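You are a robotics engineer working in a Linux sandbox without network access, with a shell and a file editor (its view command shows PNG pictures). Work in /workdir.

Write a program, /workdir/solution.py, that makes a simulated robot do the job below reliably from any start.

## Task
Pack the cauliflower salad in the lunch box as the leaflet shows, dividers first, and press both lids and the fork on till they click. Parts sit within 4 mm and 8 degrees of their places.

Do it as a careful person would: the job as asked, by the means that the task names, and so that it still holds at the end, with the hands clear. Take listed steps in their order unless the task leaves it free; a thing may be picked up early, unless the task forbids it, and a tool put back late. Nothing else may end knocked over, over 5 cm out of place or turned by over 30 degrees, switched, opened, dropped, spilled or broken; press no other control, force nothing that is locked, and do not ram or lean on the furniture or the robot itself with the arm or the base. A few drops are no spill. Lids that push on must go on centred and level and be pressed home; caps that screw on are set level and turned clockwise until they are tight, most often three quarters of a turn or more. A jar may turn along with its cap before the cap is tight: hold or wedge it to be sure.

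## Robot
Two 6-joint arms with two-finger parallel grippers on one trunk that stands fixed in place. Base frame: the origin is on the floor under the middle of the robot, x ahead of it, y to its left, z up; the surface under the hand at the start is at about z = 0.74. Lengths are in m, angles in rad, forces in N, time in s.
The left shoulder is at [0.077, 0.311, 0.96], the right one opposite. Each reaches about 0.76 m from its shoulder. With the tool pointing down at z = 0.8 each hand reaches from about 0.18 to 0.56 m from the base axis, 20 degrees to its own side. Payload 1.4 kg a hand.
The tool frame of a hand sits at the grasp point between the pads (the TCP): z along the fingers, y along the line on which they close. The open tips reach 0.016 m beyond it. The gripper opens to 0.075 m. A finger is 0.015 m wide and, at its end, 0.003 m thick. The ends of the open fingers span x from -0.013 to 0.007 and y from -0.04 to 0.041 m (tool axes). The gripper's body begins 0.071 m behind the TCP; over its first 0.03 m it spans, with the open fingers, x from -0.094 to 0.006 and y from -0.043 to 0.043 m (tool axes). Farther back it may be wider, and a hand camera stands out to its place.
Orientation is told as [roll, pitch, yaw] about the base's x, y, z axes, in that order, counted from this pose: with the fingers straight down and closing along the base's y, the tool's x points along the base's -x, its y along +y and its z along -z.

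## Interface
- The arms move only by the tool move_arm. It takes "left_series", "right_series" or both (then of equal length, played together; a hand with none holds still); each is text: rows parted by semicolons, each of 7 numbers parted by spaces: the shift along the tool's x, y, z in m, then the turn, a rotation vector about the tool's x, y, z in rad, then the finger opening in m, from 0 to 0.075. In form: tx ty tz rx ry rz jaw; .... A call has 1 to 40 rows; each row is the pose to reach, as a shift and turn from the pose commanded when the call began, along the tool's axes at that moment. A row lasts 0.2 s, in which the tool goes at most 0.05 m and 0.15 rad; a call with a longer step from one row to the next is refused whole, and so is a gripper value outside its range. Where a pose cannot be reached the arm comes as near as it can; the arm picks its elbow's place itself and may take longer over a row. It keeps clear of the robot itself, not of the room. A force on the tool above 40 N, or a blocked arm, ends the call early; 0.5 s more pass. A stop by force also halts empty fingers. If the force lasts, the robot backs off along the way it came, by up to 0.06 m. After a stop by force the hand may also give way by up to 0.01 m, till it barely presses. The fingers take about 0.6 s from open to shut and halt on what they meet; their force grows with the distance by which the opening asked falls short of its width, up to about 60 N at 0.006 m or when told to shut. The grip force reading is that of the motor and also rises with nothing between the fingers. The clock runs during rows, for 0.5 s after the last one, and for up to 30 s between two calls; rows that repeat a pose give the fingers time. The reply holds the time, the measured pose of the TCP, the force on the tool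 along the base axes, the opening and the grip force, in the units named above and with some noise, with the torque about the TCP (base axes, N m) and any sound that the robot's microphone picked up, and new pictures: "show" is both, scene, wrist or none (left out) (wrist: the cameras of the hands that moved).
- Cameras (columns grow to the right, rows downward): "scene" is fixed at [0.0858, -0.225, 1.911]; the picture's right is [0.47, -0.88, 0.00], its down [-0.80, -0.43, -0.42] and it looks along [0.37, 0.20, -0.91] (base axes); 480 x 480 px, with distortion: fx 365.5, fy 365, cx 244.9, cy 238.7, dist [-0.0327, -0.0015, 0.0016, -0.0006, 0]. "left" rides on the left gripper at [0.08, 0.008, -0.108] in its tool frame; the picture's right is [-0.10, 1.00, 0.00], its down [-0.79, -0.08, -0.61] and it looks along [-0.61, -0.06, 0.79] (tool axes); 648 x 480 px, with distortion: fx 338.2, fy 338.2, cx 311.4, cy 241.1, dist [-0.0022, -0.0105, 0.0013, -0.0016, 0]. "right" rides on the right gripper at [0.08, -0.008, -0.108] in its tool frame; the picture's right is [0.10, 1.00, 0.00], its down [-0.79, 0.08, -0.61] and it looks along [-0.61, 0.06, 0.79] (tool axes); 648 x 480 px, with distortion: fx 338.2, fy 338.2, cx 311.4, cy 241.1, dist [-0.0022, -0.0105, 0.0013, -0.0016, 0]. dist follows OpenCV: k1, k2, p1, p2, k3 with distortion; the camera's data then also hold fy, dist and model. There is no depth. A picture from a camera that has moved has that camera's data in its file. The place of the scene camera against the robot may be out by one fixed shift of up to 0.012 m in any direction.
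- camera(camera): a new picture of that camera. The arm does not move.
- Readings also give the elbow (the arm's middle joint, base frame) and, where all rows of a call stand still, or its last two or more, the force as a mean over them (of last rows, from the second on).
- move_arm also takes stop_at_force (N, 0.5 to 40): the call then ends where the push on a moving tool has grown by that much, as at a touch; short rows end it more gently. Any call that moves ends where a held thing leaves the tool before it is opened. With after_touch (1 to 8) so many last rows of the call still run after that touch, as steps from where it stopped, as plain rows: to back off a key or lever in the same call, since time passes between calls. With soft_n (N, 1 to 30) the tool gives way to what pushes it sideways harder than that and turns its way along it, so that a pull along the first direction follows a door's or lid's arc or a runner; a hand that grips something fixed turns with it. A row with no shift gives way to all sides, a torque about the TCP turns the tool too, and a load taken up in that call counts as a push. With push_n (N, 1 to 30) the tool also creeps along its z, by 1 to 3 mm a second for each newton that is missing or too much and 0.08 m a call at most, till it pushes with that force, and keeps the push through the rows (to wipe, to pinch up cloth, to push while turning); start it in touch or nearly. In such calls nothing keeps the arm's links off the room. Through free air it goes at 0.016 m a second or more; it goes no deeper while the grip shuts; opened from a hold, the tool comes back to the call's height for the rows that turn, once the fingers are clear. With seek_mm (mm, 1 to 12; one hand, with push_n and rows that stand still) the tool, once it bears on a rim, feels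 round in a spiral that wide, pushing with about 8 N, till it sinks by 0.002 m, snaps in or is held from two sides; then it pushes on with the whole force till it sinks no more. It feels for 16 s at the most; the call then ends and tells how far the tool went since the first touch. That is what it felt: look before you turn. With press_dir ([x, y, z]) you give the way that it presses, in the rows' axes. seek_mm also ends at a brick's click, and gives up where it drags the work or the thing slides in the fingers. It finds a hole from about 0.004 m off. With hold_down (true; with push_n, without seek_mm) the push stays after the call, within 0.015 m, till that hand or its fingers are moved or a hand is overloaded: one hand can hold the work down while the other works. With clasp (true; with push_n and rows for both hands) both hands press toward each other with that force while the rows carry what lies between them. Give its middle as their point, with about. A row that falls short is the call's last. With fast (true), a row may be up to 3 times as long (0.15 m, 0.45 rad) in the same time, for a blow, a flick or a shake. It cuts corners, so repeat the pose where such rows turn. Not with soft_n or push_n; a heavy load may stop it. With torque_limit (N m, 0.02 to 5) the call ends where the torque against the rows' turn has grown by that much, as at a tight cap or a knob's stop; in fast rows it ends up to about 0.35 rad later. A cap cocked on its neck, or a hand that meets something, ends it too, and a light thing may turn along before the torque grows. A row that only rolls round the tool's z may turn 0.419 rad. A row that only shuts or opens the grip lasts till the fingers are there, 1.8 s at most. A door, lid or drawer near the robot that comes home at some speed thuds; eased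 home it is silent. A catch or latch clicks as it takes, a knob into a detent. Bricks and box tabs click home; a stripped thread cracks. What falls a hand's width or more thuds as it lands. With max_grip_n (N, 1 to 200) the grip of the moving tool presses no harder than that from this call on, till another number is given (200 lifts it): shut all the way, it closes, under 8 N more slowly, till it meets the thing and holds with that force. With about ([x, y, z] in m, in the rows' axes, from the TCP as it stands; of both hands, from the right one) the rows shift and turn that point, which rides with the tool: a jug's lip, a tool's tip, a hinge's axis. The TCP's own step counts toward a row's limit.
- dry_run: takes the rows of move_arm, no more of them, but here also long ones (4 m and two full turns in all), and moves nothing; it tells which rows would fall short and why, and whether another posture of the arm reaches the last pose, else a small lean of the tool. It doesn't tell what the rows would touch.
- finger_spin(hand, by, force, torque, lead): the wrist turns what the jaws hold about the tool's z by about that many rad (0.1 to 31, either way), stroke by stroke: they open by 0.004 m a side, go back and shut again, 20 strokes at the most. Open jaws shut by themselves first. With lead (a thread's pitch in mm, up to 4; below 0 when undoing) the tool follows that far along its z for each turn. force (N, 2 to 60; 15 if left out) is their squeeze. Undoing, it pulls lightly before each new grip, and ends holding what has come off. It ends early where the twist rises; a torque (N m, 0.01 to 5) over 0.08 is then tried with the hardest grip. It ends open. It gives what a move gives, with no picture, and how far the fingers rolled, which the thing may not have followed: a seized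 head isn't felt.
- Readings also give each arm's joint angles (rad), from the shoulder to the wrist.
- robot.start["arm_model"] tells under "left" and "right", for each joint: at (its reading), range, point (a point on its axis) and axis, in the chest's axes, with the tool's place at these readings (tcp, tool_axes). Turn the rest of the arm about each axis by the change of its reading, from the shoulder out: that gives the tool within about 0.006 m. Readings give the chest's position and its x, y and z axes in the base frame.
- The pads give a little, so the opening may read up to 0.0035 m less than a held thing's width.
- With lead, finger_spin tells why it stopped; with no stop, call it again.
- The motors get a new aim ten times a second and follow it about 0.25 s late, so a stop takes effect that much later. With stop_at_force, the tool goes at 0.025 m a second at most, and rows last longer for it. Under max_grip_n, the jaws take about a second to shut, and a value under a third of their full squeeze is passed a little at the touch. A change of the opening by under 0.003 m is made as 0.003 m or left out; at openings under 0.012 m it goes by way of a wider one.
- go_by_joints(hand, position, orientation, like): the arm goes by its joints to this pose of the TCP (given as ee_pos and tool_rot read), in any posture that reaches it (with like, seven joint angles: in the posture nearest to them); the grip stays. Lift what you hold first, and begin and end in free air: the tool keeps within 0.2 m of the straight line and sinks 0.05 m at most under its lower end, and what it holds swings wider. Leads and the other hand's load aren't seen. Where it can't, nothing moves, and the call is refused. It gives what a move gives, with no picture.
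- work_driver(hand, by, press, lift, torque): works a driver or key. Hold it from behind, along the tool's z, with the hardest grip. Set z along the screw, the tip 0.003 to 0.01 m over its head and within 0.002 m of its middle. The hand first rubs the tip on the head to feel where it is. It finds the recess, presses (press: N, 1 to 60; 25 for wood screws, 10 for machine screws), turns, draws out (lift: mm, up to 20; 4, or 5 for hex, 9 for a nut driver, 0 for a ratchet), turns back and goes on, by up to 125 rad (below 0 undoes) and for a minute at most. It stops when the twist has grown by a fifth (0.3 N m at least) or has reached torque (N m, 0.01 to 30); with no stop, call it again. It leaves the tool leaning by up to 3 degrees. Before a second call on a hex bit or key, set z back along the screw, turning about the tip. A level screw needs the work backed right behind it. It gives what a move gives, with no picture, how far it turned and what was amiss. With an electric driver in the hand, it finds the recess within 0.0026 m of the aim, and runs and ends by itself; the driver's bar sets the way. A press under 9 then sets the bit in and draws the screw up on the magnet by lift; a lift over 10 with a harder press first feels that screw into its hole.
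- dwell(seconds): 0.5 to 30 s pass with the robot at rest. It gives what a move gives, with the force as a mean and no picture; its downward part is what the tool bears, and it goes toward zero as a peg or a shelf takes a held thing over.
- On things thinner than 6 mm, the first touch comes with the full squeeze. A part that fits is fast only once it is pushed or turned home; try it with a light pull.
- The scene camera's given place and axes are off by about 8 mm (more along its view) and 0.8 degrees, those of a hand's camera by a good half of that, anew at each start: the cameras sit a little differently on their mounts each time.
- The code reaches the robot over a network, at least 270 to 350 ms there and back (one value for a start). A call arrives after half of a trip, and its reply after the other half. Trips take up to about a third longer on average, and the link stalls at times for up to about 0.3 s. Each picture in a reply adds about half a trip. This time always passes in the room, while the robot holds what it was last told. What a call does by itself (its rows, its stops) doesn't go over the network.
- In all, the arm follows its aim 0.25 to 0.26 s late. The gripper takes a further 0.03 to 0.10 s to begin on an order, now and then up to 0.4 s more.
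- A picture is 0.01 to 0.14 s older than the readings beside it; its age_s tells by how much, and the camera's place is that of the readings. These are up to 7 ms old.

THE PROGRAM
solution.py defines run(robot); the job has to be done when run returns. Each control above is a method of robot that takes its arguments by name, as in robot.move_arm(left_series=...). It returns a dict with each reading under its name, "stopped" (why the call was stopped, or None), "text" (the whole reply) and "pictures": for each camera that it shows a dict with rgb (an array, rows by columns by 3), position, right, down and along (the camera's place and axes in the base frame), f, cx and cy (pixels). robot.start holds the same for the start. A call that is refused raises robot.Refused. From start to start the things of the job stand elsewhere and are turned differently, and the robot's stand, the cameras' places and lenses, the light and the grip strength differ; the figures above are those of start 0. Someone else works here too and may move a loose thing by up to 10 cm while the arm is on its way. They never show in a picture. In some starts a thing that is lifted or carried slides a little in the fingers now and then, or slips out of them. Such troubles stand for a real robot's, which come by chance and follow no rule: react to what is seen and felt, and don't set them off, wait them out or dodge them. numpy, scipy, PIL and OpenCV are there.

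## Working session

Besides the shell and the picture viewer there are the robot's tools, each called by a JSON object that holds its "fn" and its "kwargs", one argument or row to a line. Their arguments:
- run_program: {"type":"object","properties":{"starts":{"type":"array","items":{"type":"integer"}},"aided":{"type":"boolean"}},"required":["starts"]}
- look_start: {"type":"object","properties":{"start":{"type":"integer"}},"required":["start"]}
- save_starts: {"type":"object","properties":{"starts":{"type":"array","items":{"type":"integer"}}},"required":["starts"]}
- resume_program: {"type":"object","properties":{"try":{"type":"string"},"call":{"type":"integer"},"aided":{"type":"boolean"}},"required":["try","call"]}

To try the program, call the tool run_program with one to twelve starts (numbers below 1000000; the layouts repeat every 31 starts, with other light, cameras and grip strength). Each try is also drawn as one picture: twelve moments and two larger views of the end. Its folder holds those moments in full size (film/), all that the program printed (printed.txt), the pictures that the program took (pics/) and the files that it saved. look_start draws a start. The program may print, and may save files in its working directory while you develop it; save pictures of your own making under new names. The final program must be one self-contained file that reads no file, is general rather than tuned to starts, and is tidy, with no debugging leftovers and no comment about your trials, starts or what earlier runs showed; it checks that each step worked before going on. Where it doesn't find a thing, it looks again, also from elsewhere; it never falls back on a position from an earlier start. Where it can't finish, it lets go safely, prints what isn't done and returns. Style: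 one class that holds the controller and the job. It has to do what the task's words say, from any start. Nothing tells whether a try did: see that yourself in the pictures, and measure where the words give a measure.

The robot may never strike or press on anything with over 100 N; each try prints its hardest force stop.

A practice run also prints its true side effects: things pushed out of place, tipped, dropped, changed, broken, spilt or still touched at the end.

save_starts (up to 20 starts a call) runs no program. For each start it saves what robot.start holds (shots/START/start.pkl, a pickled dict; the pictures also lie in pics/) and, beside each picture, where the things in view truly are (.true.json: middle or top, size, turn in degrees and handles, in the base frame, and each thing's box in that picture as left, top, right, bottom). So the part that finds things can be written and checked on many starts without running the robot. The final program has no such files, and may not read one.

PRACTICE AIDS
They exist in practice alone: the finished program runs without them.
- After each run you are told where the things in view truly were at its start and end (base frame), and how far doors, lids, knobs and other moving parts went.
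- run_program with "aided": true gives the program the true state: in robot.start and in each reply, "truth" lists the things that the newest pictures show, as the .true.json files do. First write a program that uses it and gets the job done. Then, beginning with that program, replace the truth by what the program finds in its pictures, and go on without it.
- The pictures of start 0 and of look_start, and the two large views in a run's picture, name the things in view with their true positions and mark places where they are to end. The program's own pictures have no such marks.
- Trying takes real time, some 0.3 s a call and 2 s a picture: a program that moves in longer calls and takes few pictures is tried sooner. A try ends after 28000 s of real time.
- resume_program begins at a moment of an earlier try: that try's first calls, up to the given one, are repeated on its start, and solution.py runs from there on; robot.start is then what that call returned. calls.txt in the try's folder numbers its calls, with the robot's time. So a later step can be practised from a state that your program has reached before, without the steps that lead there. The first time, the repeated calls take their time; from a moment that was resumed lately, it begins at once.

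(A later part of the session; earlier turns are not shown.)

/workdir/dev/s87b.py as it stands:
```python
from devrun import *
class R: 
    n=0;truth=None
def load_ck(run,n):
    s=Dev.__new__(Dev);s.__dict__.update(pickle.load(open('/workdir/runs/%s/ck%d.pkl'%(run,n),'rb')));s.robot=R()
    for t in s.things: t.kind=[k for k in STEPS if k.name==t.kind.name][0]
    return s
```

View /workdir/runs/055_start226/film.png

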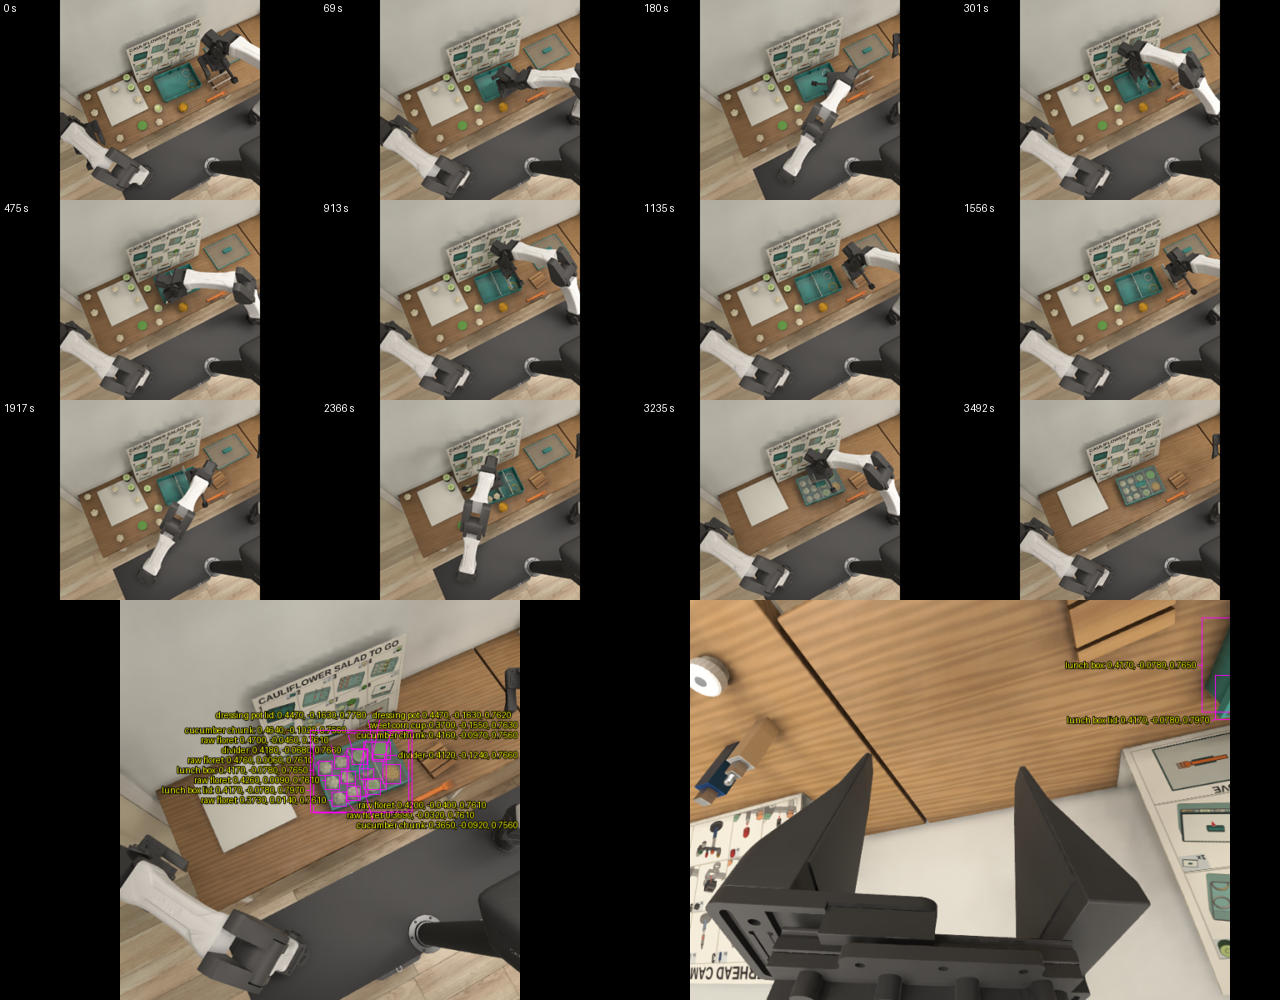

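```bash
cd /workdir/dev; sed -n 1,75p ../runs/055_start226/printed.txt | cut -c1-150
```

```text
54 SURVEY
73   missing [] unsure ['floret']
73 PICK divider [ 0.366 -0.31 ] right cost0.0 direct
75   confirm divider 1 sc0.96 seen1.00 d [0.7, -0.3, -0.1] e[0.7, -3.0, 1.2] t0/0
82   down [2.1, 0.6, 1.1] [0.3, -0.2, 0.0] att [93.0, -0.0, 0.0] F [0.0, 0.0, 3.0]
86   grip sc0.05 seen0.41 w 2.0 d [-0.4, -0.3, 0.3] [-0.0, -0.0, -0.0] e[0.7, -1.6, 0.9] t0/0
92   grip sc0.06 seen0.40 w 2.0 d [-1.1, -0.2, 0.2] [-0.0, 0.0, -0.0] e[0.2, -1.6, 0.6] t0/1
97   grip sc0.06 seen0.41 w 2.0 d [0.6, -0.2, 0.3] [-0.0, -0.1, -0.0] e[0.8, -1.3, 0.3] t1/2
100   down [-1.4, -0.8, 0.6] [-0.4, 0.4, 0.0] att [-2.0, -0.0, 0.0] F [1.0, 0.0, 4.0]
100   SLOT from 56.8 to 0.6 el-0.46 F [1.0, 0.0, 4.0]
100   let go est[-1.5, -0.9, 0.5] t0 F [1.0, 0.0, 4.0]
103   confirm divider 1 sc0.94 seen0.83 d [-0.0, -3.3, -0.1] est[0.1, -3.3, -0.1] t0 TRUE[0.7, -4.2, 0.0] t0
103 INSPECT 1
109   confirm divider 3 sc0.98 seen0.79 d [0.8, -0.0, -0.4] est[0.9, -3.3, -0.5] t0 TRUE[0.7, -4.2, 0.0] t0
109 PICK divider [ 0.443 -0.069] left cost0.0 direct
112   confirm divider 1 sc1.00 seen0.76 d [-0.9, 0.0, -0.1] est[0.0, -3.2, -0.6] t0 TRUE[0.7, -4.2, 0.0] t0
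120   down [-0.4, -0.1, -1.4] [-0.2, -0.1, -0.2] att [0.0, 15.0, -0.0] F [-2.0, 3.0, 2.0]
124   grip sc0.90 seen0.39 w 2.0 d [-0.0, -0.1, 0.2] [0.0, -0.1, -0.1] e[0.5, -2.3, 0.9] t0/0
126   grip sc0.92 seen0.39 w 2.0 d [0.0, 0.0, 0.2] [0.0, 0.1, -0.0] e[0.9, -2.1, 1.6] t0/1
131   grip sc0.88 seen0.40 w 2.0 d [-0.1, 0.0, 0.1] [0.0, -0.1, -0.0] e[1.0, -2.3, 0.2] t2/2
136   down [-1.7, 2.1, -1.5] [0.5, -0.5, 0.1] att [-3.0, 15.0, 0.0] F [-0.0, 0.0, 2.0]
136   SLOT from 59.9 to -1.5 el-0.50 F [-0.0, 0.0, 2.0]
136   let go est[-1.7, 2.2, -1.3] t0 F [-0.0, 0.0, 2.0]
139   confirm divider 1 sc0.97 seen0.79 d [-1.7, 0.1, -0.2] est[-1.7, -0.0, -0.2] t0 TRUE[-0.6, 0.7, 0.0] t0
139 PICK divider [ 0.322 -0.312] right cost0.0 direct
142   confirm divider 1 sc0.74 seen1.00 d [5.5, 0.8, 0.0] e[-0.4, -0.3, 1.4] t0/7
152   down [0.5, 0.2, 0.2] [0.3, -0.3, 0.3] att [95.0, 0.0, 0.0] F [0.0, 0.0, 3.0]
156   grip sc0.07 seen0.39 w 2.0 d [-0.8, -0.3, 0.3] [-0.0, -0.0, -0.0] e[2.7, -0.3, 0.6] t0/1
162   grip sc0.07 seen0.39 w 2.0 d [-0.9, -0.3, 0.3] [-0.0, -0.0, -0.0] e[3.3, -1.2, 0.3] t0/1
165   grip sc0.08 seen0.39 w 2.0 d [-1.0, -0.3, 0.3] [-0.0, -0.0, -0.0] e[3.6, -0.9, 0.7] t1/2
166   SLOT from 59.0 to 40.7 el-0.29 F [-3.0, -2.0, 7.0]
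168   grip sc0.07 seen0.39 w 2.0 d [-0.8, -0.3, 0.3] [-0.0, 0.0, -0.0] e[3.7, -1.4, 1.2] t0/0
170   grip sc0.05 seen0.39 w 2.0 d [-1.0, -0.3, 0.2] [-0.0, -0.0, -0.0] e[3.7, -1.8, 0.3] t2/3
171   SLOT from 62.7 to 46.6 el-0.25 F [-4.0, -3.0, 11.0]
173   grip sc0.12 seen0.41 w 2.0 d [-0.8, -0.4, 0.4] [-0.0, -0.1, -0.0] e[3.8, -1.5, 0.3] t0/0
177   grip sc0.08 seen0.39 w 2.0 d [-1.0, -0.3, 0.2] [-0.0, 0.0, -0.0] e[3.5, -1.6, 0.6] t2/3
178   SLOT from 60.8 to 46.3 el-0.25 F [-4.0, -3.0, 10.0]
179   PUT FAILED
180 STRAIGHTEN
186   down [-1.4, -1.7, 1.0] [0.1, 0.5, 0.1] att [90.0, 0.0, 0.0] F [0.0, 1.0, 5.0]
194   straightened e[-0.5, -1.1, 0.2] t0/0 [0.832, 0.876]
196   grip sc0.08 seen0.39 w 2.0 d [-1.0, -0.2, 0.2] [-0.0, 0.0, -0.0] e[4.8, -0.6, 0.6] t0/0
198   grip sc0.06 seen0.39 w 2.0 d [-1.0, -0.3, 0.3] [-0.0, 0.0, -0.0] e[3.4, -1.5, -0.2] t0/0
201   grip sc0.07 seen0.39 w 2.0 d [-1.4, -0.4, 0.3] [-0.0, 0.0, -0.0] e[3.3, -1.3, -0.1] t1/2
202   SLOT from 57.4 to 44.9 el-0.26 F [-3.0, -2.0, 9.0]
204   grip sc0.09 seen0.39 w 2.0 d [-1.2, -0.4, 0.3] [-0.0, 0.0, -0.0] e[3.3, -0.0, 0.0] t1/2
206   grip sc0.07 seen0.39 w 2.0 d [-1.4, -0.3, 0.3] [-0.0, 0.0, -0.0] e[2.9, -1.0, 0.4] t2/3
207   SLOT from 62.8 to 45.6 el-0.25 F [-3.0, -3.0, 10.0]
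209   grip sc0.08 seen0.39 w 2.0 d [-1.0, -0.3, 0.3] [-0.0, 0.1, -0.0] e[3.1, -1.4, -0.2] t0/1
212   grip sc0.08 seen0.39 w 2.0 d [-1.1, -0.4, 0.3] [-0.0, -0.0, -0.0] e[3.4, -1.5, 0.0] t2/3
213   SLOT from 61.5 to 45.3 el-0.25 F [-4.0, -3.0, 10.0]
214   PUT FAILED
215 STRAIGHTEN
221   down [1.1, 1.4, 0.6] [0.1, 0.2, -0.2] att [90.0, 0.0, 0.0] F [0.0, -1.0, 3.0]
229   straightened e[-0.2, -1.0, 1.2] t0/0 [0.832, 0.877]
231   grip sc0.05 seen0.39 w 2.0 d [-1.3, -0.3, 0.2] [-0.0, 0.0, -0.0] e[4.4, -1.3, 0.7] t0/0
233   grip sc0.08 seen0.39 w 2.0 d [-1.0, -0.3, 0.3] [-0.0, 0.0, -0.0] e[3.5, -1.4, 0.0] t0/1
236   grip sc0.08 seen0.39 w 2.0 d [-1.2, -0.3, 0.2] [-0.0, 0.0, -0.0] e[3.3, -1.4, 0.4] t2/2
238   grip sc0.08 seen0.39 w 2.0 d [-1.1, -0.3, 0.2] [-0.0, 0.0, -0.0] e[3.1, -1.3, 0.2] t2/2
239   SLOT from 58.8 to 45.6 el-0.25 F [-4.0, -3.0, 10.0]
241   grip sc0.06 seen0.39 w 2.0 d [-0.9, -0.3, 0.3] [-0.0, -0.0, -0.0] e[3.0, -0.4, 0.8] t0/1
243   grip sc0.06 seen0.39 w 2.0 d [-1.1, -0.3, 0.2] [-0.0, 0.0, -0.0] e[3.7, -1.3, 0.7] t2/2
244   SLOT from 59.9 to 45.6 el-0.25 F [-4.0, -3.0, 10.0]
246   grip sc0.07 seen0.39 w 2.0 d [-0.9, -0.2, 0.2] [-0.0, 0.0, -0.0] e[3.6, -1.1, 0.2] t0/0
248   grip sc0.07 seen0.39 w 2.0 d [-1.2, -0.3, 0.2] [-0.0, 0.0, -0.0] e[3.3, -0.8, 0.4] t2/2
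250   grip sc0.08 seen0.39 w 2.0 d [-1.2, -0.3, 0.3] [-0.0, 0.0, -0.0] e[4.3, -1.4, 0.5] t2/2
251   SLOT from 60.6 to 45.6 el-0.25 F [-4.0, -3.0, 10.0]
252   PUT FAILED
253 STRAIGHTEN
260   down [-0.8, 0.5, 1.2] [0.1, -0.1, 0.4] att [90.0, 0.0, 0.0] F [0.0, 0.0, 4.0]
268   straightened e[0.3, -0.1, 0.4] t0/1 [0.831, 0.875]
270   grip sc0.07 seen0.39 w 2.0 d [-1.3, -0.4, 0.4] [-0.0, -0.0, -0.1] e[3.9, -1.1, 0.3] t0/1
274   grip sc0.07 seen0.39 w 2.0 d [-1.4, -0.5, 0.5] [-0.0, -0.0, -0.1] e[3.8, -1.8, 0.5] t0/0
276   grip sc0.06 seen0.39 w 2.0 d [-1.4, -0.5, 0.5] [-0.0, -0.0, -0.1] e[3.8, -2.1, 0.0] t1/2
277   SLOT from 55.7 to 40.9 el-0.26 F [-5.0, -2.0, 8.0]
```

```bash
cd /workdir/dev; cat src/f_plan.py
```

```text
    # ------------------------------------------------------------------------------ planning

    def seat(self, kind, index):
        """The pose that a thing is to have in the end. The pot's lid goes where the pot stands."""
        pose = self.box @ kind.places[index]
        if kind is POT_LID:
            pose[:2, 3] = apply(self.of_kind(POT)[0].pose, POT.height * UP[None])[0, :2]
        return pose

    def appraise(self, arm, tools, jaw, blocks):
        """What it costs to work at each tool pose with this opening; infinite where it cannot be done,
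        and more where the work has failed before."""
        room = np.minimum(self.reach(arm, tools), self.reach(arm, raised(tools, HOVER)))
        cost, ok = np.full(room.shape, np.inf), (room > 0) & (np.abs(tools[..., 2, 1]) < 0.9)
        free = np.concatenate([self.clearance(arm, batch, hand_points(jaw), blocks, 0.007)
                               for batch in np.array_split(tools[ok], 1 + ok.sum() // 1000)])
        slant = np.arccos(np.clip(-tools[ok][:, 2, 2], -1, 1))
        cost[ok] = (np.where(free > -0.001, ((0.007 - free) / 0.004) ** 2, np.inf) + ramp(room[ok], 0.2, 0)
                    + 1.5 * np.maximum(slant - 0.35, 0)
                    + 4 * ramp(slant, 0.55, 0.95) * self.in_box(tools[ok][:, :3, 3]))
        for tool in self.shunned:
            alike = ramp((tools[..., :3, :3] * tool[:3, :3]).sum((-1, -2)), 2.4, 2.9)
            cost += alike * (length(tools[..., :3, 3] - tool[:3, 3]) < 0.015)
        return cost

    def cheapest(self, arm, thing, pose, grips, give=NO_SLACK, shove=NO_SLACK):
        """For each grip the least cost of having a thing at a pose, and the shove, turn and slack that
        give it. A steep slack is only for a thing that was taken lying at least as steep."""
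        turns = frame(about(2, np.array(thing.kind.turns)))
        variants = (shove.poses[:, None, None] @ turns[:, None] @ give.poses).reshape(-1, 4, 4)
        extra = (shove.cost[:, None] + np.tile(give.cost, len(turns))).reshape(-1, 1)
        extra = np.where(variants[:, 2, 2:3] < np.minimum(0.6, -grips[:, 2, 2] - 0.05), np.inf, extra)
        blocks = thickened(self.obstacles(thing), apply(pose, UP[None] * thing.kind.height / 2)[0])
        cost = self.appraise(arm, (pose @ variants)[:, None] @ grips, thing.kind.width + 0.004, blocks) + extra
        return cost.min(0), variants[cost.argmin(0)]

    def leeway(self, thing, index):
        """How the fingers may move a thing that is hard to get at as they take it: in the box they
        shove it toward its place, and on the lid they roll the fork."""
        if index is None or not self.in_box(middle_of(thing)):
            return NO_SLACK
        if thing.kind is FORK:
            return FORK.slacks[0]
        way = unit((self.seat(thing.kind, index)[:3, 3] - middle_of(thing)) * (1, 1, 0)) @ thing.pose[:3, :3]
        return Record(poses=frame(pos=np.outer(thing.kind.shoves, way)), cost=500 * np.array(thing.kind.shoves))

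    def spots(self, thing, count=8):
        """Free and level places on the table for a thing: first those that both arms reach best, and
        last those where the work has failed before."""
        low, high = self.board[:2, 3] + TABLE_LOW + 0.015, self.board[:2, 3] + TABLE_HIGH - 0.015
        yaws = np.arange(4) * np.pi / 2 if len(thing.kind.turns) <= 2 else [0]
        x, y, yaw = grid(np.arange(low[0], high[0], 0.02), np.arange(-0.4, 0.4, 0.02), yaws).T
        poses = frame(about(2, yaw), np.c_[x, y, 0 * x + TABLE + 0.01])
        points = apply(poses, thing.kind.edges * (1, 1, 0))
        height, step = self.ground(points)
        blocks = [block for block in self.obstacles(thing) if block.half[2] > BOARD.half[2] or block.half[0] < 0.1]
        room = nearest(points, blocks + [solid(self.box, BOX_SIZE)], 0.05).min(1)
        usable = ((points[..., :2] > low) & (points[..., :2] < high)).all((1, 2)) & (room > 0.012)
        usable &= (np.ptp(height, axis=1) == 0) & (step.min(1) > 0.006)
        poses[:, 2, 3] = height[:, 0]
        rank = np.max([length(poses[:, :3, 3] - shoulder) for shoulder in SHOULDER.values()], 0) - 2 * room
        for tool in self.shunned:
            rank += 0.1 * (length(poses[:, :2, 3] - tool[:2, 3]) < 0.045)
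        chosen = []
        for i in np.nonzero(usable)[0][np.argsort(rank[usable])]:
            if all(np.hypot(x[i] - x[j], y[i] - y[j]) > 0.05 or yaw[i] != yaw[j] for j in chosen):
                chosen.append(i)
            if len(chosen) == count * len(yaws):
                break
        return poses[chosen]

    def plan(self, thing, index):
        """The cheapest first leg toward a place in the box: straight there, or to a spot on the table
        from which either hand takes the thing anew. With no place given, a leg to such a spot.
        None if there is no way."""
        kind = thing.kind
        ways = kind.fallen_holds if kind.fallen_holds and has_fallen(thing) else kind.holds
        grips, own = ways.poses, ways.cost
        takes = [self.cheapest(arm, thing, thing.pose, grips, shove=self.leeway(thing, index)) for arm in self.arms]
        leaves = [0 * own if index is None else
                  self.cheapest(arm, thing, self.seat(kind, index), grips, kind.slacks[index])[0] for arm in self.arms]

        def legs(spot, ends, rest):
            for arm, (take, turns), end in zip(self.arms, takes, ends):
                i = np.argmin(own + take + end)
                yield Record(arm=arm, hold=grips[i], turn=turns[i], spot=spot, cost=own[i] + take[i] + end[i] + rest)

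        best = min(legs(None, leaves, np.inf if index is None else 0), key=lambda leg: leg.cost)
        least = RELAY + min((own + take).min() for take, _ in takes) + min((own + leave).min() for leave in leaves)
        for spot in self.spots(thing) if kind is not DIVIDER else ():
            if best.cost > least + 0.1:
                there = [self.cheapest(arm, thing, spot, grips, kind.table_slack)[0] for arm in self.arms]
                rest = RELAY + min((own + self.cheapest(arm, thing, spot, grips)[0] + leave).min()
                                   for arm, leave in zip(self.arms, leaves))
                best = min(best, *legs(spot, there, rest), key=lambda leg: leg.cost)
        return best if np.isfinite(best.cost) else None

    def opening(self, thing, tool, width):
        """The opening that leaves the fingers as clear of the thing as of all that they open toward."""
        jaws = np.minimum(width + np.arange(0.004, 0.025, 0.001), OPEN)
        blocks = thickened(self.obstacles(thing), tool[:3, 3])
        points = apply(tool, np.array([hand_points(jaw) for jaw in jaws]))
        gaps = np.minimum(points[..., 2] - TABLE, nearest(points, blocks, 0.05))
        nearing = gaps < gaps[0] - 0.04 * (jaws - jaws[0])[:, None]
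        return jaws[np.argmax(np.minimum((jaws - width) / 2, np.where(nearing, gaps, np.inf).min(1)))]

    # ------------------------------------------------------------------------------ taking and leaving

    def line_up(self, arm, goal, entry, lever):
        """Sinks to the entry height over a pose of the tool, a little aside if that is clearer of the
        rims on the way. Tells whether it got there."""
        asides = frame(pos=grid(*[np.linspace(-0.004, 0.004, 5)] * 2, [0]))
        ways = asides[:, None] @ self.above(arm, goal, np.linspace(entry, max(entry, 0.04), 5))
        room = self.clearance(arm, ways, self.bulk(arm), thickened(self.obstacles(arm.held), goal[:3, 3]), 0.008)
        aside = asides[np.argmin(((0.008 - room) ** 2).sum(1) + 0.5 * length(asides[:, :3, 3]) ** 2)]
        for height in [height for height in (0.058, 0.035) if height > entry + 0.005] + [entry]:
            stage = aside @ self.above(arm, goal, height)
            self.creep(arm, stage, lever)
        if self.held_up(arm, stage) and self.creep(arm, stage, lever) and self.held_up(arm, stage):
            return False
        self.settle(arm, self.above(arm, goal, entry), lever)
        return True

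    def lower(self, arm, goal, heights, lever):
        """Sinks through these heights over a pose unless it is held up. Tells how far above the pose the tool ends."""
        for stage in self.above(arm, goal, heights):
            self.creep(arm, stage, lever, free=False)
            if length(offset(self.tool(arm), stage)[:3]) > 0.0025:
                self.creep(arm, stage, lever, free=False)
            if self.tool(arm)[2, 3] > stage[2, 3] + 0.006:
                break
        return self.tool(arm)[2, 3] - goal[2, 3]

    def pick(self, thing, leg):
        """Takes a thing up as planned. Tells whether it is in the hand."""
        arm, kind = leg.arm, thing.kind
        planned = thing.pose @ leg.turn @ leg.hold
        if not self.travel(arm, self.above(arm, planned, HOVER)):
            return False
        view = self.look(arm)
        if self.in_box(middle_of(thing)):
            self.follow_box(view)
        thing.sure = self.confirm(thing, [view])
        goal = thing.pose @ leg.turn @ leg.hold
        if not thing.sure or length(offset(goal, planned)[:3]) > 0.012 or self.reach(arm, goal) < -0.015:
            return False
        jaw = self.opening(thing, goal, kind.width)
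        self.set_jaw(arm, jaw)
        down = self.line_up(arm, goal, 0.02, 0.04) and self.lower(arm, goal, (0.01, 0), 0.04) < 0.005
        if down:
            self.set_jaw(arm, 0, max_grip_n=kind.squeeze)
        if not down or abs(arm.width - kind.width) > 0.006:
            self.set_jaw(arm, jaw)
            self.rise(arm)
            thing.sure = False
            return False
        # The fingers centre the thing between them and turn it square to them.
        meant, thing.pose = inverse(leg.hold), thing.pose @ leg.turn
        miss = offset(inverse(self.tool(arm)) @ thing.pose, meant) * (1, 0, 1, 0, 1, 0)
        arm.held, arm.grip = thing, inverse(moved(meant, miss))
        if kind is DIVIDER and not self.in_box(middle_of(thing)):
            self.room = self.room + carried(thing.pose, [RACK])
        self.rise(arm)
        return arm.held is not None

    def check_grip(self, arm, view):
        """Corrects where the held thing sits in the fingers. If it has swung round between them,
        that counts as a slip."""
        thing, tool, best = arm.held, self.tool(arm), None
        for swing in (0, 0.2, -0.2, 0.4, -0.4) if thing.kind is POT_LID else (0,):
            guess = tool @ frame(about(1, swing), PAD) @ frame(pos=-PAD) @ inverse(arm.grip)
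            spread = [0.003, 0.0007, 0.003, 0.005, 0.03, 0.005]
            found = fit([view], guess, thing.kind.held_parts, spread, (20, 12, 6, 4), axes=tool[:3, :3])
            found.score = found.share * float(ramp(found.seen, 0.1, 0.3)) - 0.15 * bool(swing)
            best = found if best is None or found.score > best.score else best
        self.last_grip = best
        if best.score > 0.25:
            arm.slipped |= length(offset(best.pose @ arm.grip, tool)[3:]) > 0.15
            arm.grip = inverse(best.pose) @ tool
        thing.pose = tool @ inverse(arm.grip)

    def put(self, arm, spot, index):
        """Sets the held thing down on a spot, or else at its place. Tells whether it did."""
        thing, kind, doubt = arm.held, arm.held.kind, True
        for _ in range(4):
            target, give = (self.seat(kind, index), kind.slacks[index]) if spot is None else (spot, kind.table_slack)
            cost, (variant,) = self.cheapest(arm, thing, target, arm.grip[None], give)
            planned = target @ variant @ arm.grip
            there = np.isfinite(cost[0]) and self.travel(arm, raised(planned, HOVER))
            if not np.isfinite(cost[0]) or not arm.held:
                return False
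            if not there:
                self.shunned.append(planned)
                continue
            view = self.look(arm)
            self.check_grip(arm, view)
            if spot is None:
                if not self.follow_box(view) and doubt:
                    doubt = False
                    self.recover_box(self.other(arm))
                    if not arm.held:
                        return False
                    continue
                target = self.seat(kind, index)
            if length(offset(target @ variant @ arm.grip, planned) * (1, 1, 1, 0.1, 0.1, 0.1)) < 0.012:
                return self.set_down(arm, target, variant, index if spot is None else None)
        return False

    def waiting_pose(self, arm, goal):
        """Where the tool waits over a goal: for a divider, on the shoulder's arc through the gate."""
        if arm.held.kind is not DIVIDER:
            return raised(goal, arm.held.kind.descent[0])
        q = self.joints(arm, raised(goal, GATE))
        if np.isfinite(q).all():
            q[1] += np.clip(self.tool(arm)[2, 3] - goal[2, 3] - GATE, 0.01, 0.022) / jacobian(arm.side, q)[2, 1]
        return true_tool(arm.side, arm.errors, q if np.isfinite(q).all() else arm.q)

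    def aim_over(self, arm, index, variant, lever, recheck):
        """Lines the held thing up over its place by sight."""
        thing, kind = arm.held, arm.held.kind
        for _ in range(3):
            view = self.look(arm)
            if recheck:
                self.check_grip(arm, view)
            seen, wanted = self.follow_box(view), self.waiting_pose(arm, self.seat(kind, index) @ variant @ arm.grip)
            miss = length((apply(thing.pose, kind.edges) - apply(wanted @ inverse(arm.grip), kind.edges))[:, :2]).mean()
            if miss < 0.001 or not self.settle(arm, wanted, lever) or not seen or arm.slipped:
                break

    def slot_in(self, arm, goal, heights, lever):
        """Like lower, for a divider. Joints that start off together stick and slip unevenly, so the
        shoulder alone takes it through the gate."""
        self.swing(arm, goal[2, 3] + GATE - 0.013 - self.tool(arm)[2, 3])
        short = self.tool(arm)[2, 3] - goal[2, 3]
        return short if short > GATE - 0.004 else self.lower(arm, goal, heights, lever)

    def set_down(self, arm, target, variant, index):
        """Lowers the held thing and lets it go. If it is held up over its place, it is lifted and offered anew."""
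        thing, kind = arm.held, arm.held.kind
        lever = length(apply(inverse(arm.grip), kind.edges)).max()
        nudges, slotted = kind.nudges if index is not None else [(0, 0)], kind is DIVIDER and index is not None
        for tries, nudge in enumerate(nudges):
            pose = shift(*nudge, 0 if index is None else kind.rest) @ variant
            goal = target @ pose @ arm.grip
            if tries:
                tool = self.tool(arm)
                self.creep(arm, raised(tool, goal[2, 3] + kind.descent[0] + 0.003 - tool[2, 3]), lever, free=False)
            elif not self.line_up(arm, goal, kind.descent[0], lever):
                break
            if not arm.slipped and index is not None:
                self.aim_over(arm, index, pose, lever, tries > 0 or slotted)
                target = self.seat(kind, index)
                goal = target @ pose @ arm.grip
            short = 1 if arm.slipped else (self.slot_in if slotted else self.lower)(arm, goal, kind.descent[1:], lever)
            if index is not None and not self.clicked and short < 0.011 and (short > 0.003 or kind.free):
                self.settle(arm, goal, lever, free=False)
                short = self.tool(arm)[2, 3] - goal[2, 3]
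            home = short < (0.003 if kind.press and tries < len(nudges) - 1 else 0.005)
            if kind is FORK and index is not None:      # it would roll over on the lip of its clip
                home &= abs((self.tool(arm) - goal)[:3, 3] @ target[:3, 1]) < 0.002
            if home and kind is POT_LID and index is not None and not arm.slipped and not self.clicked:
                self.check_grip(arm, self.look(arm))
                home = length((self.tool(arm) - goal)[:2, 3]) < 0.005
            if arm.slipped:
                break
            if home or self.clicked:
                self.release(arm)
                thing.pose = target @ level(0, 0, 0, yaw_of(variant))
                return True
            if slotted and tries and short < GATE - 0.012:      # it is askew in the fingers, and jams
                break
        self.shunned.append(goal)
        self.rise(arm, max(target[2, 3] + HOVER - thing.pose[2, 3], 0.03) if arm.held else HOVER)
        return False

    def release(self, arm):
        """Opens the fingers, wider if the thing is tilted and needs room to right itself, and lifts them."""
        thing, tool, arm.held = arm.held, self.tool(arm), None
        width = max(arm.width + 0.001, thing.kind.width - 0.001)
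        swing = 1.5 * thing.kind.height * abs(thing.pose[:2, 2] @ tool[:2, 1])
        self.set_jaw(arm, self.opening(thing, tool, width + swing))
        if arm.width < arm.jaw - 0.001:     # the fingers are wedged between walls, and would lift the box
            self.set_jaw(arm, (width + arm.width) / 2)
        self.rise(arm, plumb=abs(tool[2, 1]) < 0.3)

    def straighten(self, arm):
        """Sets the held divider square in the fingers: they hold it lightly and stand it on the table.
        As one end may hang low, it goes there high above all else."""
        thing, lever = arm.held, 0.1
        self.rise(arm, 0.04)
        for spot in self.spots(thing, 20) if arm.held else ():
            cost, (variant,) = self.cheapest(arm, thing, spot, arm.grip[None])
            goal, down = spot @ variant @ arm.grip, False
            if np.isfinite(cost[0]) and self.travel(arm, raised(goal, HOVER + 0.04), 0.045):
                down = self.lower(arm, goal, (0.07, 0.04, 0.02, 0), lever) < 0.035 and arm.held
                if down:
                    self.set_jaw(arm, 0, max_grip_n=4)
                    self.settle(arm, raised(goal, -0.003), lever, free=False)
                    self.set_jaw(arm, 0, max_grip_n=DIVIDER.squeeze)
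                    arm.grip = inverse(level(*thing.pose[:2, 3], spot[2, 3], yaw_of(thing.pose))) @ self.tool(arm)
                self.rise(arm, HOVER + 0.02)
            if down or not arm.held:
                return

    def set_aside(self, arm):
        """Leaves the held thing on a free spot of the table."""
        thing = arm.held
        for spot in self.spots(thing, 20):
            if not arm.held or self.put(arm, spot, None):
                break
        thing.sure = False

    def let_go(self, arm):
        """Frees the hand: on a free spot if there is one, else on whatever is below it."""
        self.set_aside(arm)
        if arm.held:
            start = self.tool(arm)
            path = line(start, raised(start, TABLE - arm.held.pose[2, 3]), step=0.005)
            self.drive(arm, path[np.logical_and.accumulate(self.reach(arm, path) > -0.02)], stop_at_force=12)
        if arm.held:
            self.release(arm)

    def side_strokes(self, thing, index):
        """Paths on which the backs of the shut fingers push a thing toward its place, and their cost."""
        way, gap = PUSHES[:, :3, 1], (self.seat(thing.kind, index) - thing.pose)[:3, 3] * (1, 1, 0)
        along = way @ gap
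        side, miss = np.sign(along), length(gap - along[:, None] * way)
        stops = np.array([-0.004 * side, 0.4 * along, along, -0.001 * side]) - side * (thing.kind.width / 2 + 0.005)
        return frame(pos=top_of(thing) + stops[..., None] * way) @ PUSHES, np.where(miss < 0.0025, 1000 * miss, np.inf)

    def top_strokes(self, thing, index):
        """Paths on which a fingertip on top of a thing draws it into the open, or toward its place if it
        could not be taken there either, and their cost. One that may roll is touched behind its top."""
        ways = ring(0.028, 0)[::5] @ self.box[:3, :3].T
        room = nearest(middle_of(thing) + ways, self.obstacles(thing), 0.05)
        way, rolls, pose = ways[room.argmax()], thing.kind is FLORET or has_fallen(thing), thing.pose
        thing.pose = frame(pos=0.7 * way) @ pose
        helps = room.max() > 0.015 and (rolls or self.plan(thing, index))
        thing.pose = pose
        if not helps:
            gap = (self.seat(thing.kind, index) - pose)[:3, 3] * (1, 1, 0)
            way = gap + 0.006 * unit(gap)       # the soft arm loses that much of a stroke
        touches = top_of(thing) + np.outer((-0.007,) if rolls else (0, 0.01, -0.01), unit(way))
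        paths = frame(pos=np.array([touches, touches + (1 + 0.25 * rolls) * way]))[:, :, None] @ PUSHES
        cost = 2 * (1 - np.abs(PUSHES[:, :3, 1] @ unit(way))) + 100 * length(touches - touches[0])[:, None]
        return paths.reshape(2, -1, 4, 4), np.inf if rolls and not helps else cost.ravel()

    def slide(self, thing, index, strokes):
        """Slides a thing over the box's floor on the best of these strokes. Tells whether there was one."""
        paths, extra = strokes(thing, index)
        blocks = thickened(self.obstacles(thing), middle_of(thing))
        costs = [2 * self.appraise(arm, paths, 0, blocks).max(0) + extra for arm in self.arms]
        side, best = np.unravel_index(np.argmin(costs), np.shape(costs))
        arm = self.arms[side]
        if not np.isfinite(costs[side][best]) or not self.travel(arm, raised(paths[0, best], HOVER)):
            return False
        self.set_jaw(arm, 0)
        view = self.look(arm)
        if self.follow_box(view) and self.confirm(thing, [view]):
            start, *stops = strokes(thing, index)[0][:, best]
            if self.line_up(arm, start, 0.02, 0.04) and self.lower(arm, start, (0.01, 0), 0.04) < 0.018:
                for stop in stops:
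                    self.creep(arm, stop, 0.04, free=False)
                thing.pose = frame(pos=(self.tool(arm) - start)[:3, 3] * (1, 1, 0)) @ thing.pose
            self.rise(arm)
        thing.sure, thing.tries = False, thing.tries + 1
        return True

    def press(self, thing):
        """Presses on a thing with the fingertips, harder and harder, till it clicks."""
        jaw, point = thing.kind.press
        heading, lean = grid((0, np.pi) if jaw else ROUND, np.arange(-0.2, 0.92, 0.05)).T
        tips = np.c_[np.where(lean > 0, 0.007, -0.005), 0 * lean, 0.016 + 0 * lean]
        holds = frame(attitude(heading, lean), point) @ frame(pos=-tips)
        costs = []
        for arm in self.arms:
            tools = thing.pose @ holds
            room = np.minimum(self.reach(arm, tools), self.reach(arm, raised(tools, HOVER)))
            free = self.clearance(arm, tools, hand_points(jaw), self.obstacles(thing), 0.01)
            cost = ramp(room, 0.4, 0) + np.abs(lean - 0.1) - 50 * free
            costs.append(np.where((room > 0.05) & (free > 0), cost, np.inf))
        side, best = np.unravel_index(np.argmin(costs), np.shape(costs))
        arm = self.arms[side]
        if not np.isfinite(costs[side][best]) or not self.travel(arm, raised(thing.pose @ holds[best], HOVER)):
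            return
        self.set_jaw(arm, jaw)
        view = self.look(arm)
        self.follow_box(view)
        if not self.confirm(thing, [view], 0.03) or self.misplacement(thing, thing.place) > 1.2:
            return
        goal = raised(level(*thing.pose[:3, 3], yaw_of(thing.pose)) @ holds[best], -0.002)
        self.line_up(arm, goal, 0.012, 0.03)
        self.lower(arm, goal, (0,), 0.03)
        tip = apply(forward(arm.side, arm.q), tips[best][None])[0]
        rest, per_newton = arm.aim, -jacobian(arm.side, arm.q, tip)[2] / JOINT_STIFFNESS
        for force in range(4, 40, 3):
            stopped = self.play(arm, [rest + force * per_newton] * 3, jaw)
            self.last_force = force
            if stopped or self.clicked or arm.force[2] > 33:
                break
        if not stopped:
            self.play(arm, [rest + force * per_newton / 2, rest, rest], jaw)
        self.rise(arm)
```

```bash
cd /workdir/dev; cat s135.py; cat harness.py; grep -c "grip sc0.0" ../runs/05[2-5]_*/printed.txt; ls ../runs/055_start226/ | head -5; ls ../runs/055_start226/pics | head -40
```

```text
from s87b import *
def views_of(run):
    out={}
    with open('/workdir/runs/%s/views.pkl'%run,'rb') as f:
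        while True:
            try: v=pickle.load(f);out[v[0]]=v
            except EOFError: return out
def rebuild(s,L,V,n):
    _,side,pose,tool,box,things,grip,greys,width=V[n]
    arm=s.left if side=='left' else s.right;arm.width=width;arm.greys=list(greys)
    class Rb:
        def camera(_,camera): return decode(L[n][2])
    s.robot=Rb();v=Packer.look(s,arm);v.pose=pose;s.robot=R()
    return v,tool,grip,things,L[n][2].get('truth')
def draw(v,pose,parts,col,im):
    for p in parts:
        pts,_=outline(v,apply(pose,p.corners),0.002)
        for u in project(v,pts): cv2.circle(im,tuple(np.int32(np.rint(u))),0,col,-1)
if __name__=='__main__':
    run='049_start171';L=load('/workdir/runs/'+run);V=views_of(run);s=load_ck(run,75);ims=[]
    for n in range(76,100):
        name,kw,r=L[n];print(n,name,r.get('right_gripper_width'),r.get('right_ft_force'),[ (np.round(t['centre'],4).tolist(),t['tilt']) for t in r.get('truth') or [] if t['name']=='divider'])
    for n in (77,88,95,218):
        v,tool,grip,things,T=rebuild(s,L,V,n);im=np.ascontiguousarray(np.clip(v.image*1.3,0,255).astype(np.uint8))
        if grip is not None: draw(v,tool@inverse(grip),DIVIDER.parts,(255,0,0),im)
        ims.append(im)
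    sheet(ims,2)
"""Development only: records every call, and keeps checkpoints for resume_program."""
import pickle,sys,os,time,traceback,cv2,numpy as np
np.set_printoptions(precision=4,suppress=True,linewidth=170)
class Rec:
    def __init__(s,robot):
        s.r=robot;s.Refused=robot.Refused;s.start=robot.start;s.n=0;s.f=open('log.pkl','wb');s.truth=robot.start.get('truth');s.put('start',{},robot.start);s.last=robot.start
    def put(s,name,kw,r):
        r=dict(r);r['pictures']={k:{**p,'rgb':cv2.imencode('.png',p['rgb'],[cv2.IMWRITE_PNG_COMPRESSION,1])[1]} for k,p in (r.get('pictures') or {}).items()}
        pickle.dump((name,kw,r),s.f);s.f.flush()
    def __getattr__(s,name):
        def call(**kw):
            r=getattr(s.r,name)(**kw);s.n+=1;s.put(name,kw,r);s.last=r
            if r.get('truth'): s.truth=r['truth']
            notes=[l for l in r['text'].split('\n') if l and not l.startswith(('left_','right_','chest','time','stops so','left joints allow','right joints allow'))]
            if notes and name!='camera': print('   !',s.n,name,notes)
            return r
        return call
def load(path):
    out=[]
    with open(path+'/log.pkl','rb') as f:
        while True:
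            try: out.append(pickle.load(f))
            except EOFError: return out
def decode(r):
    r=dict(r);r['pictures']={k:{**p,'rgb':cv2.imdecode(p['rgb'],1)} for k,p in r['pictures'].items()};return r
class Replay:
    def __init__(s,path,at=0): s.L=load(path);s.start=decode(s.L[0][2]);s.n=at;s.Refused=KeyError;s.truth=None
    def __getattr__(s,name):
        def call(**kw):
            s.n+=1;assert s.L[s.n][0]==name,(s.n,name,s.L[s.n][0]);r=decode(s.L[s.n][2]);s.truth=r.get('truth') or s.truth;s.last=r;return r
        return call
def sheet(ims,cols,path='/workdir/dev/a.png',flip=True):
    ims=[np.clip(i[::-1,::-1] if flip else i,0,255).astype(np.uint8) for i in ims];ims+=[ims[0]*0]*(-len(ims)%cols)
    cv2.imwrite(path,np.vstack([np.hstack(ims[r:r+cols]) for r in range(0,len(ims),cols)])[...,::-1])
../runs/052_start156/printed.txt:0
../runs/052_start160/printed.txt:0
../runs/052_start162/printed.txt:0
../runs/052_start171/printed.txt:0
../runs/052_start47/printed.txt:0
../runs/052_start65/printed.txt:0
../runs/053_start156/printed.txt:0
../runs/053_start160/printed.txt:0
../runs/053_start171/printed.txt:0
../runs/053_start193/printed.txt:0
../runs/053_start202/printed.txt:0
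../runs/053_start65/printed.txt:0
../runs/054_start160/printed.txt:0
../runs/054_start165/printed.txt:0
../runs/054_start167/printed.txt:0
../runs/054_start171/printed.txt:0
../runs/055_start162/printed.txt:0
../runs/055_start171/printed.txt:0
../runs/055_start217/printed.txt:0
../runs/055_start219/printed.txt:0
../runs/055_start222/printed.txt:0
../runs/055_start226/printed.txt:142
calls.txt
ck1004.pkl
ck1023.pkl
ck1061.pkl
ck109.pkl
000_left.json
000_left.png
000_right.json
000_right.png
000_scene.json
000_scene.png
004_right.json
004_right.png
006_right.json
006_right.png
009_right.json
009_right.png
012_right.json
012_right.png
014_right.json
014_right.png
017_right.json
017_right.png
020_right.json
020_right.png
022_right.json
022_right.png
026_right.json
026_right.png
029_right.json
029_right.png
032_right.json
032_right.png
034_right.json
034_right.png
037_right.json
037_right.png
042_left.json
042_left.png
045_left.json
045_left.png
047_left.json
047_left.png
050_left.json
050_left.png
```

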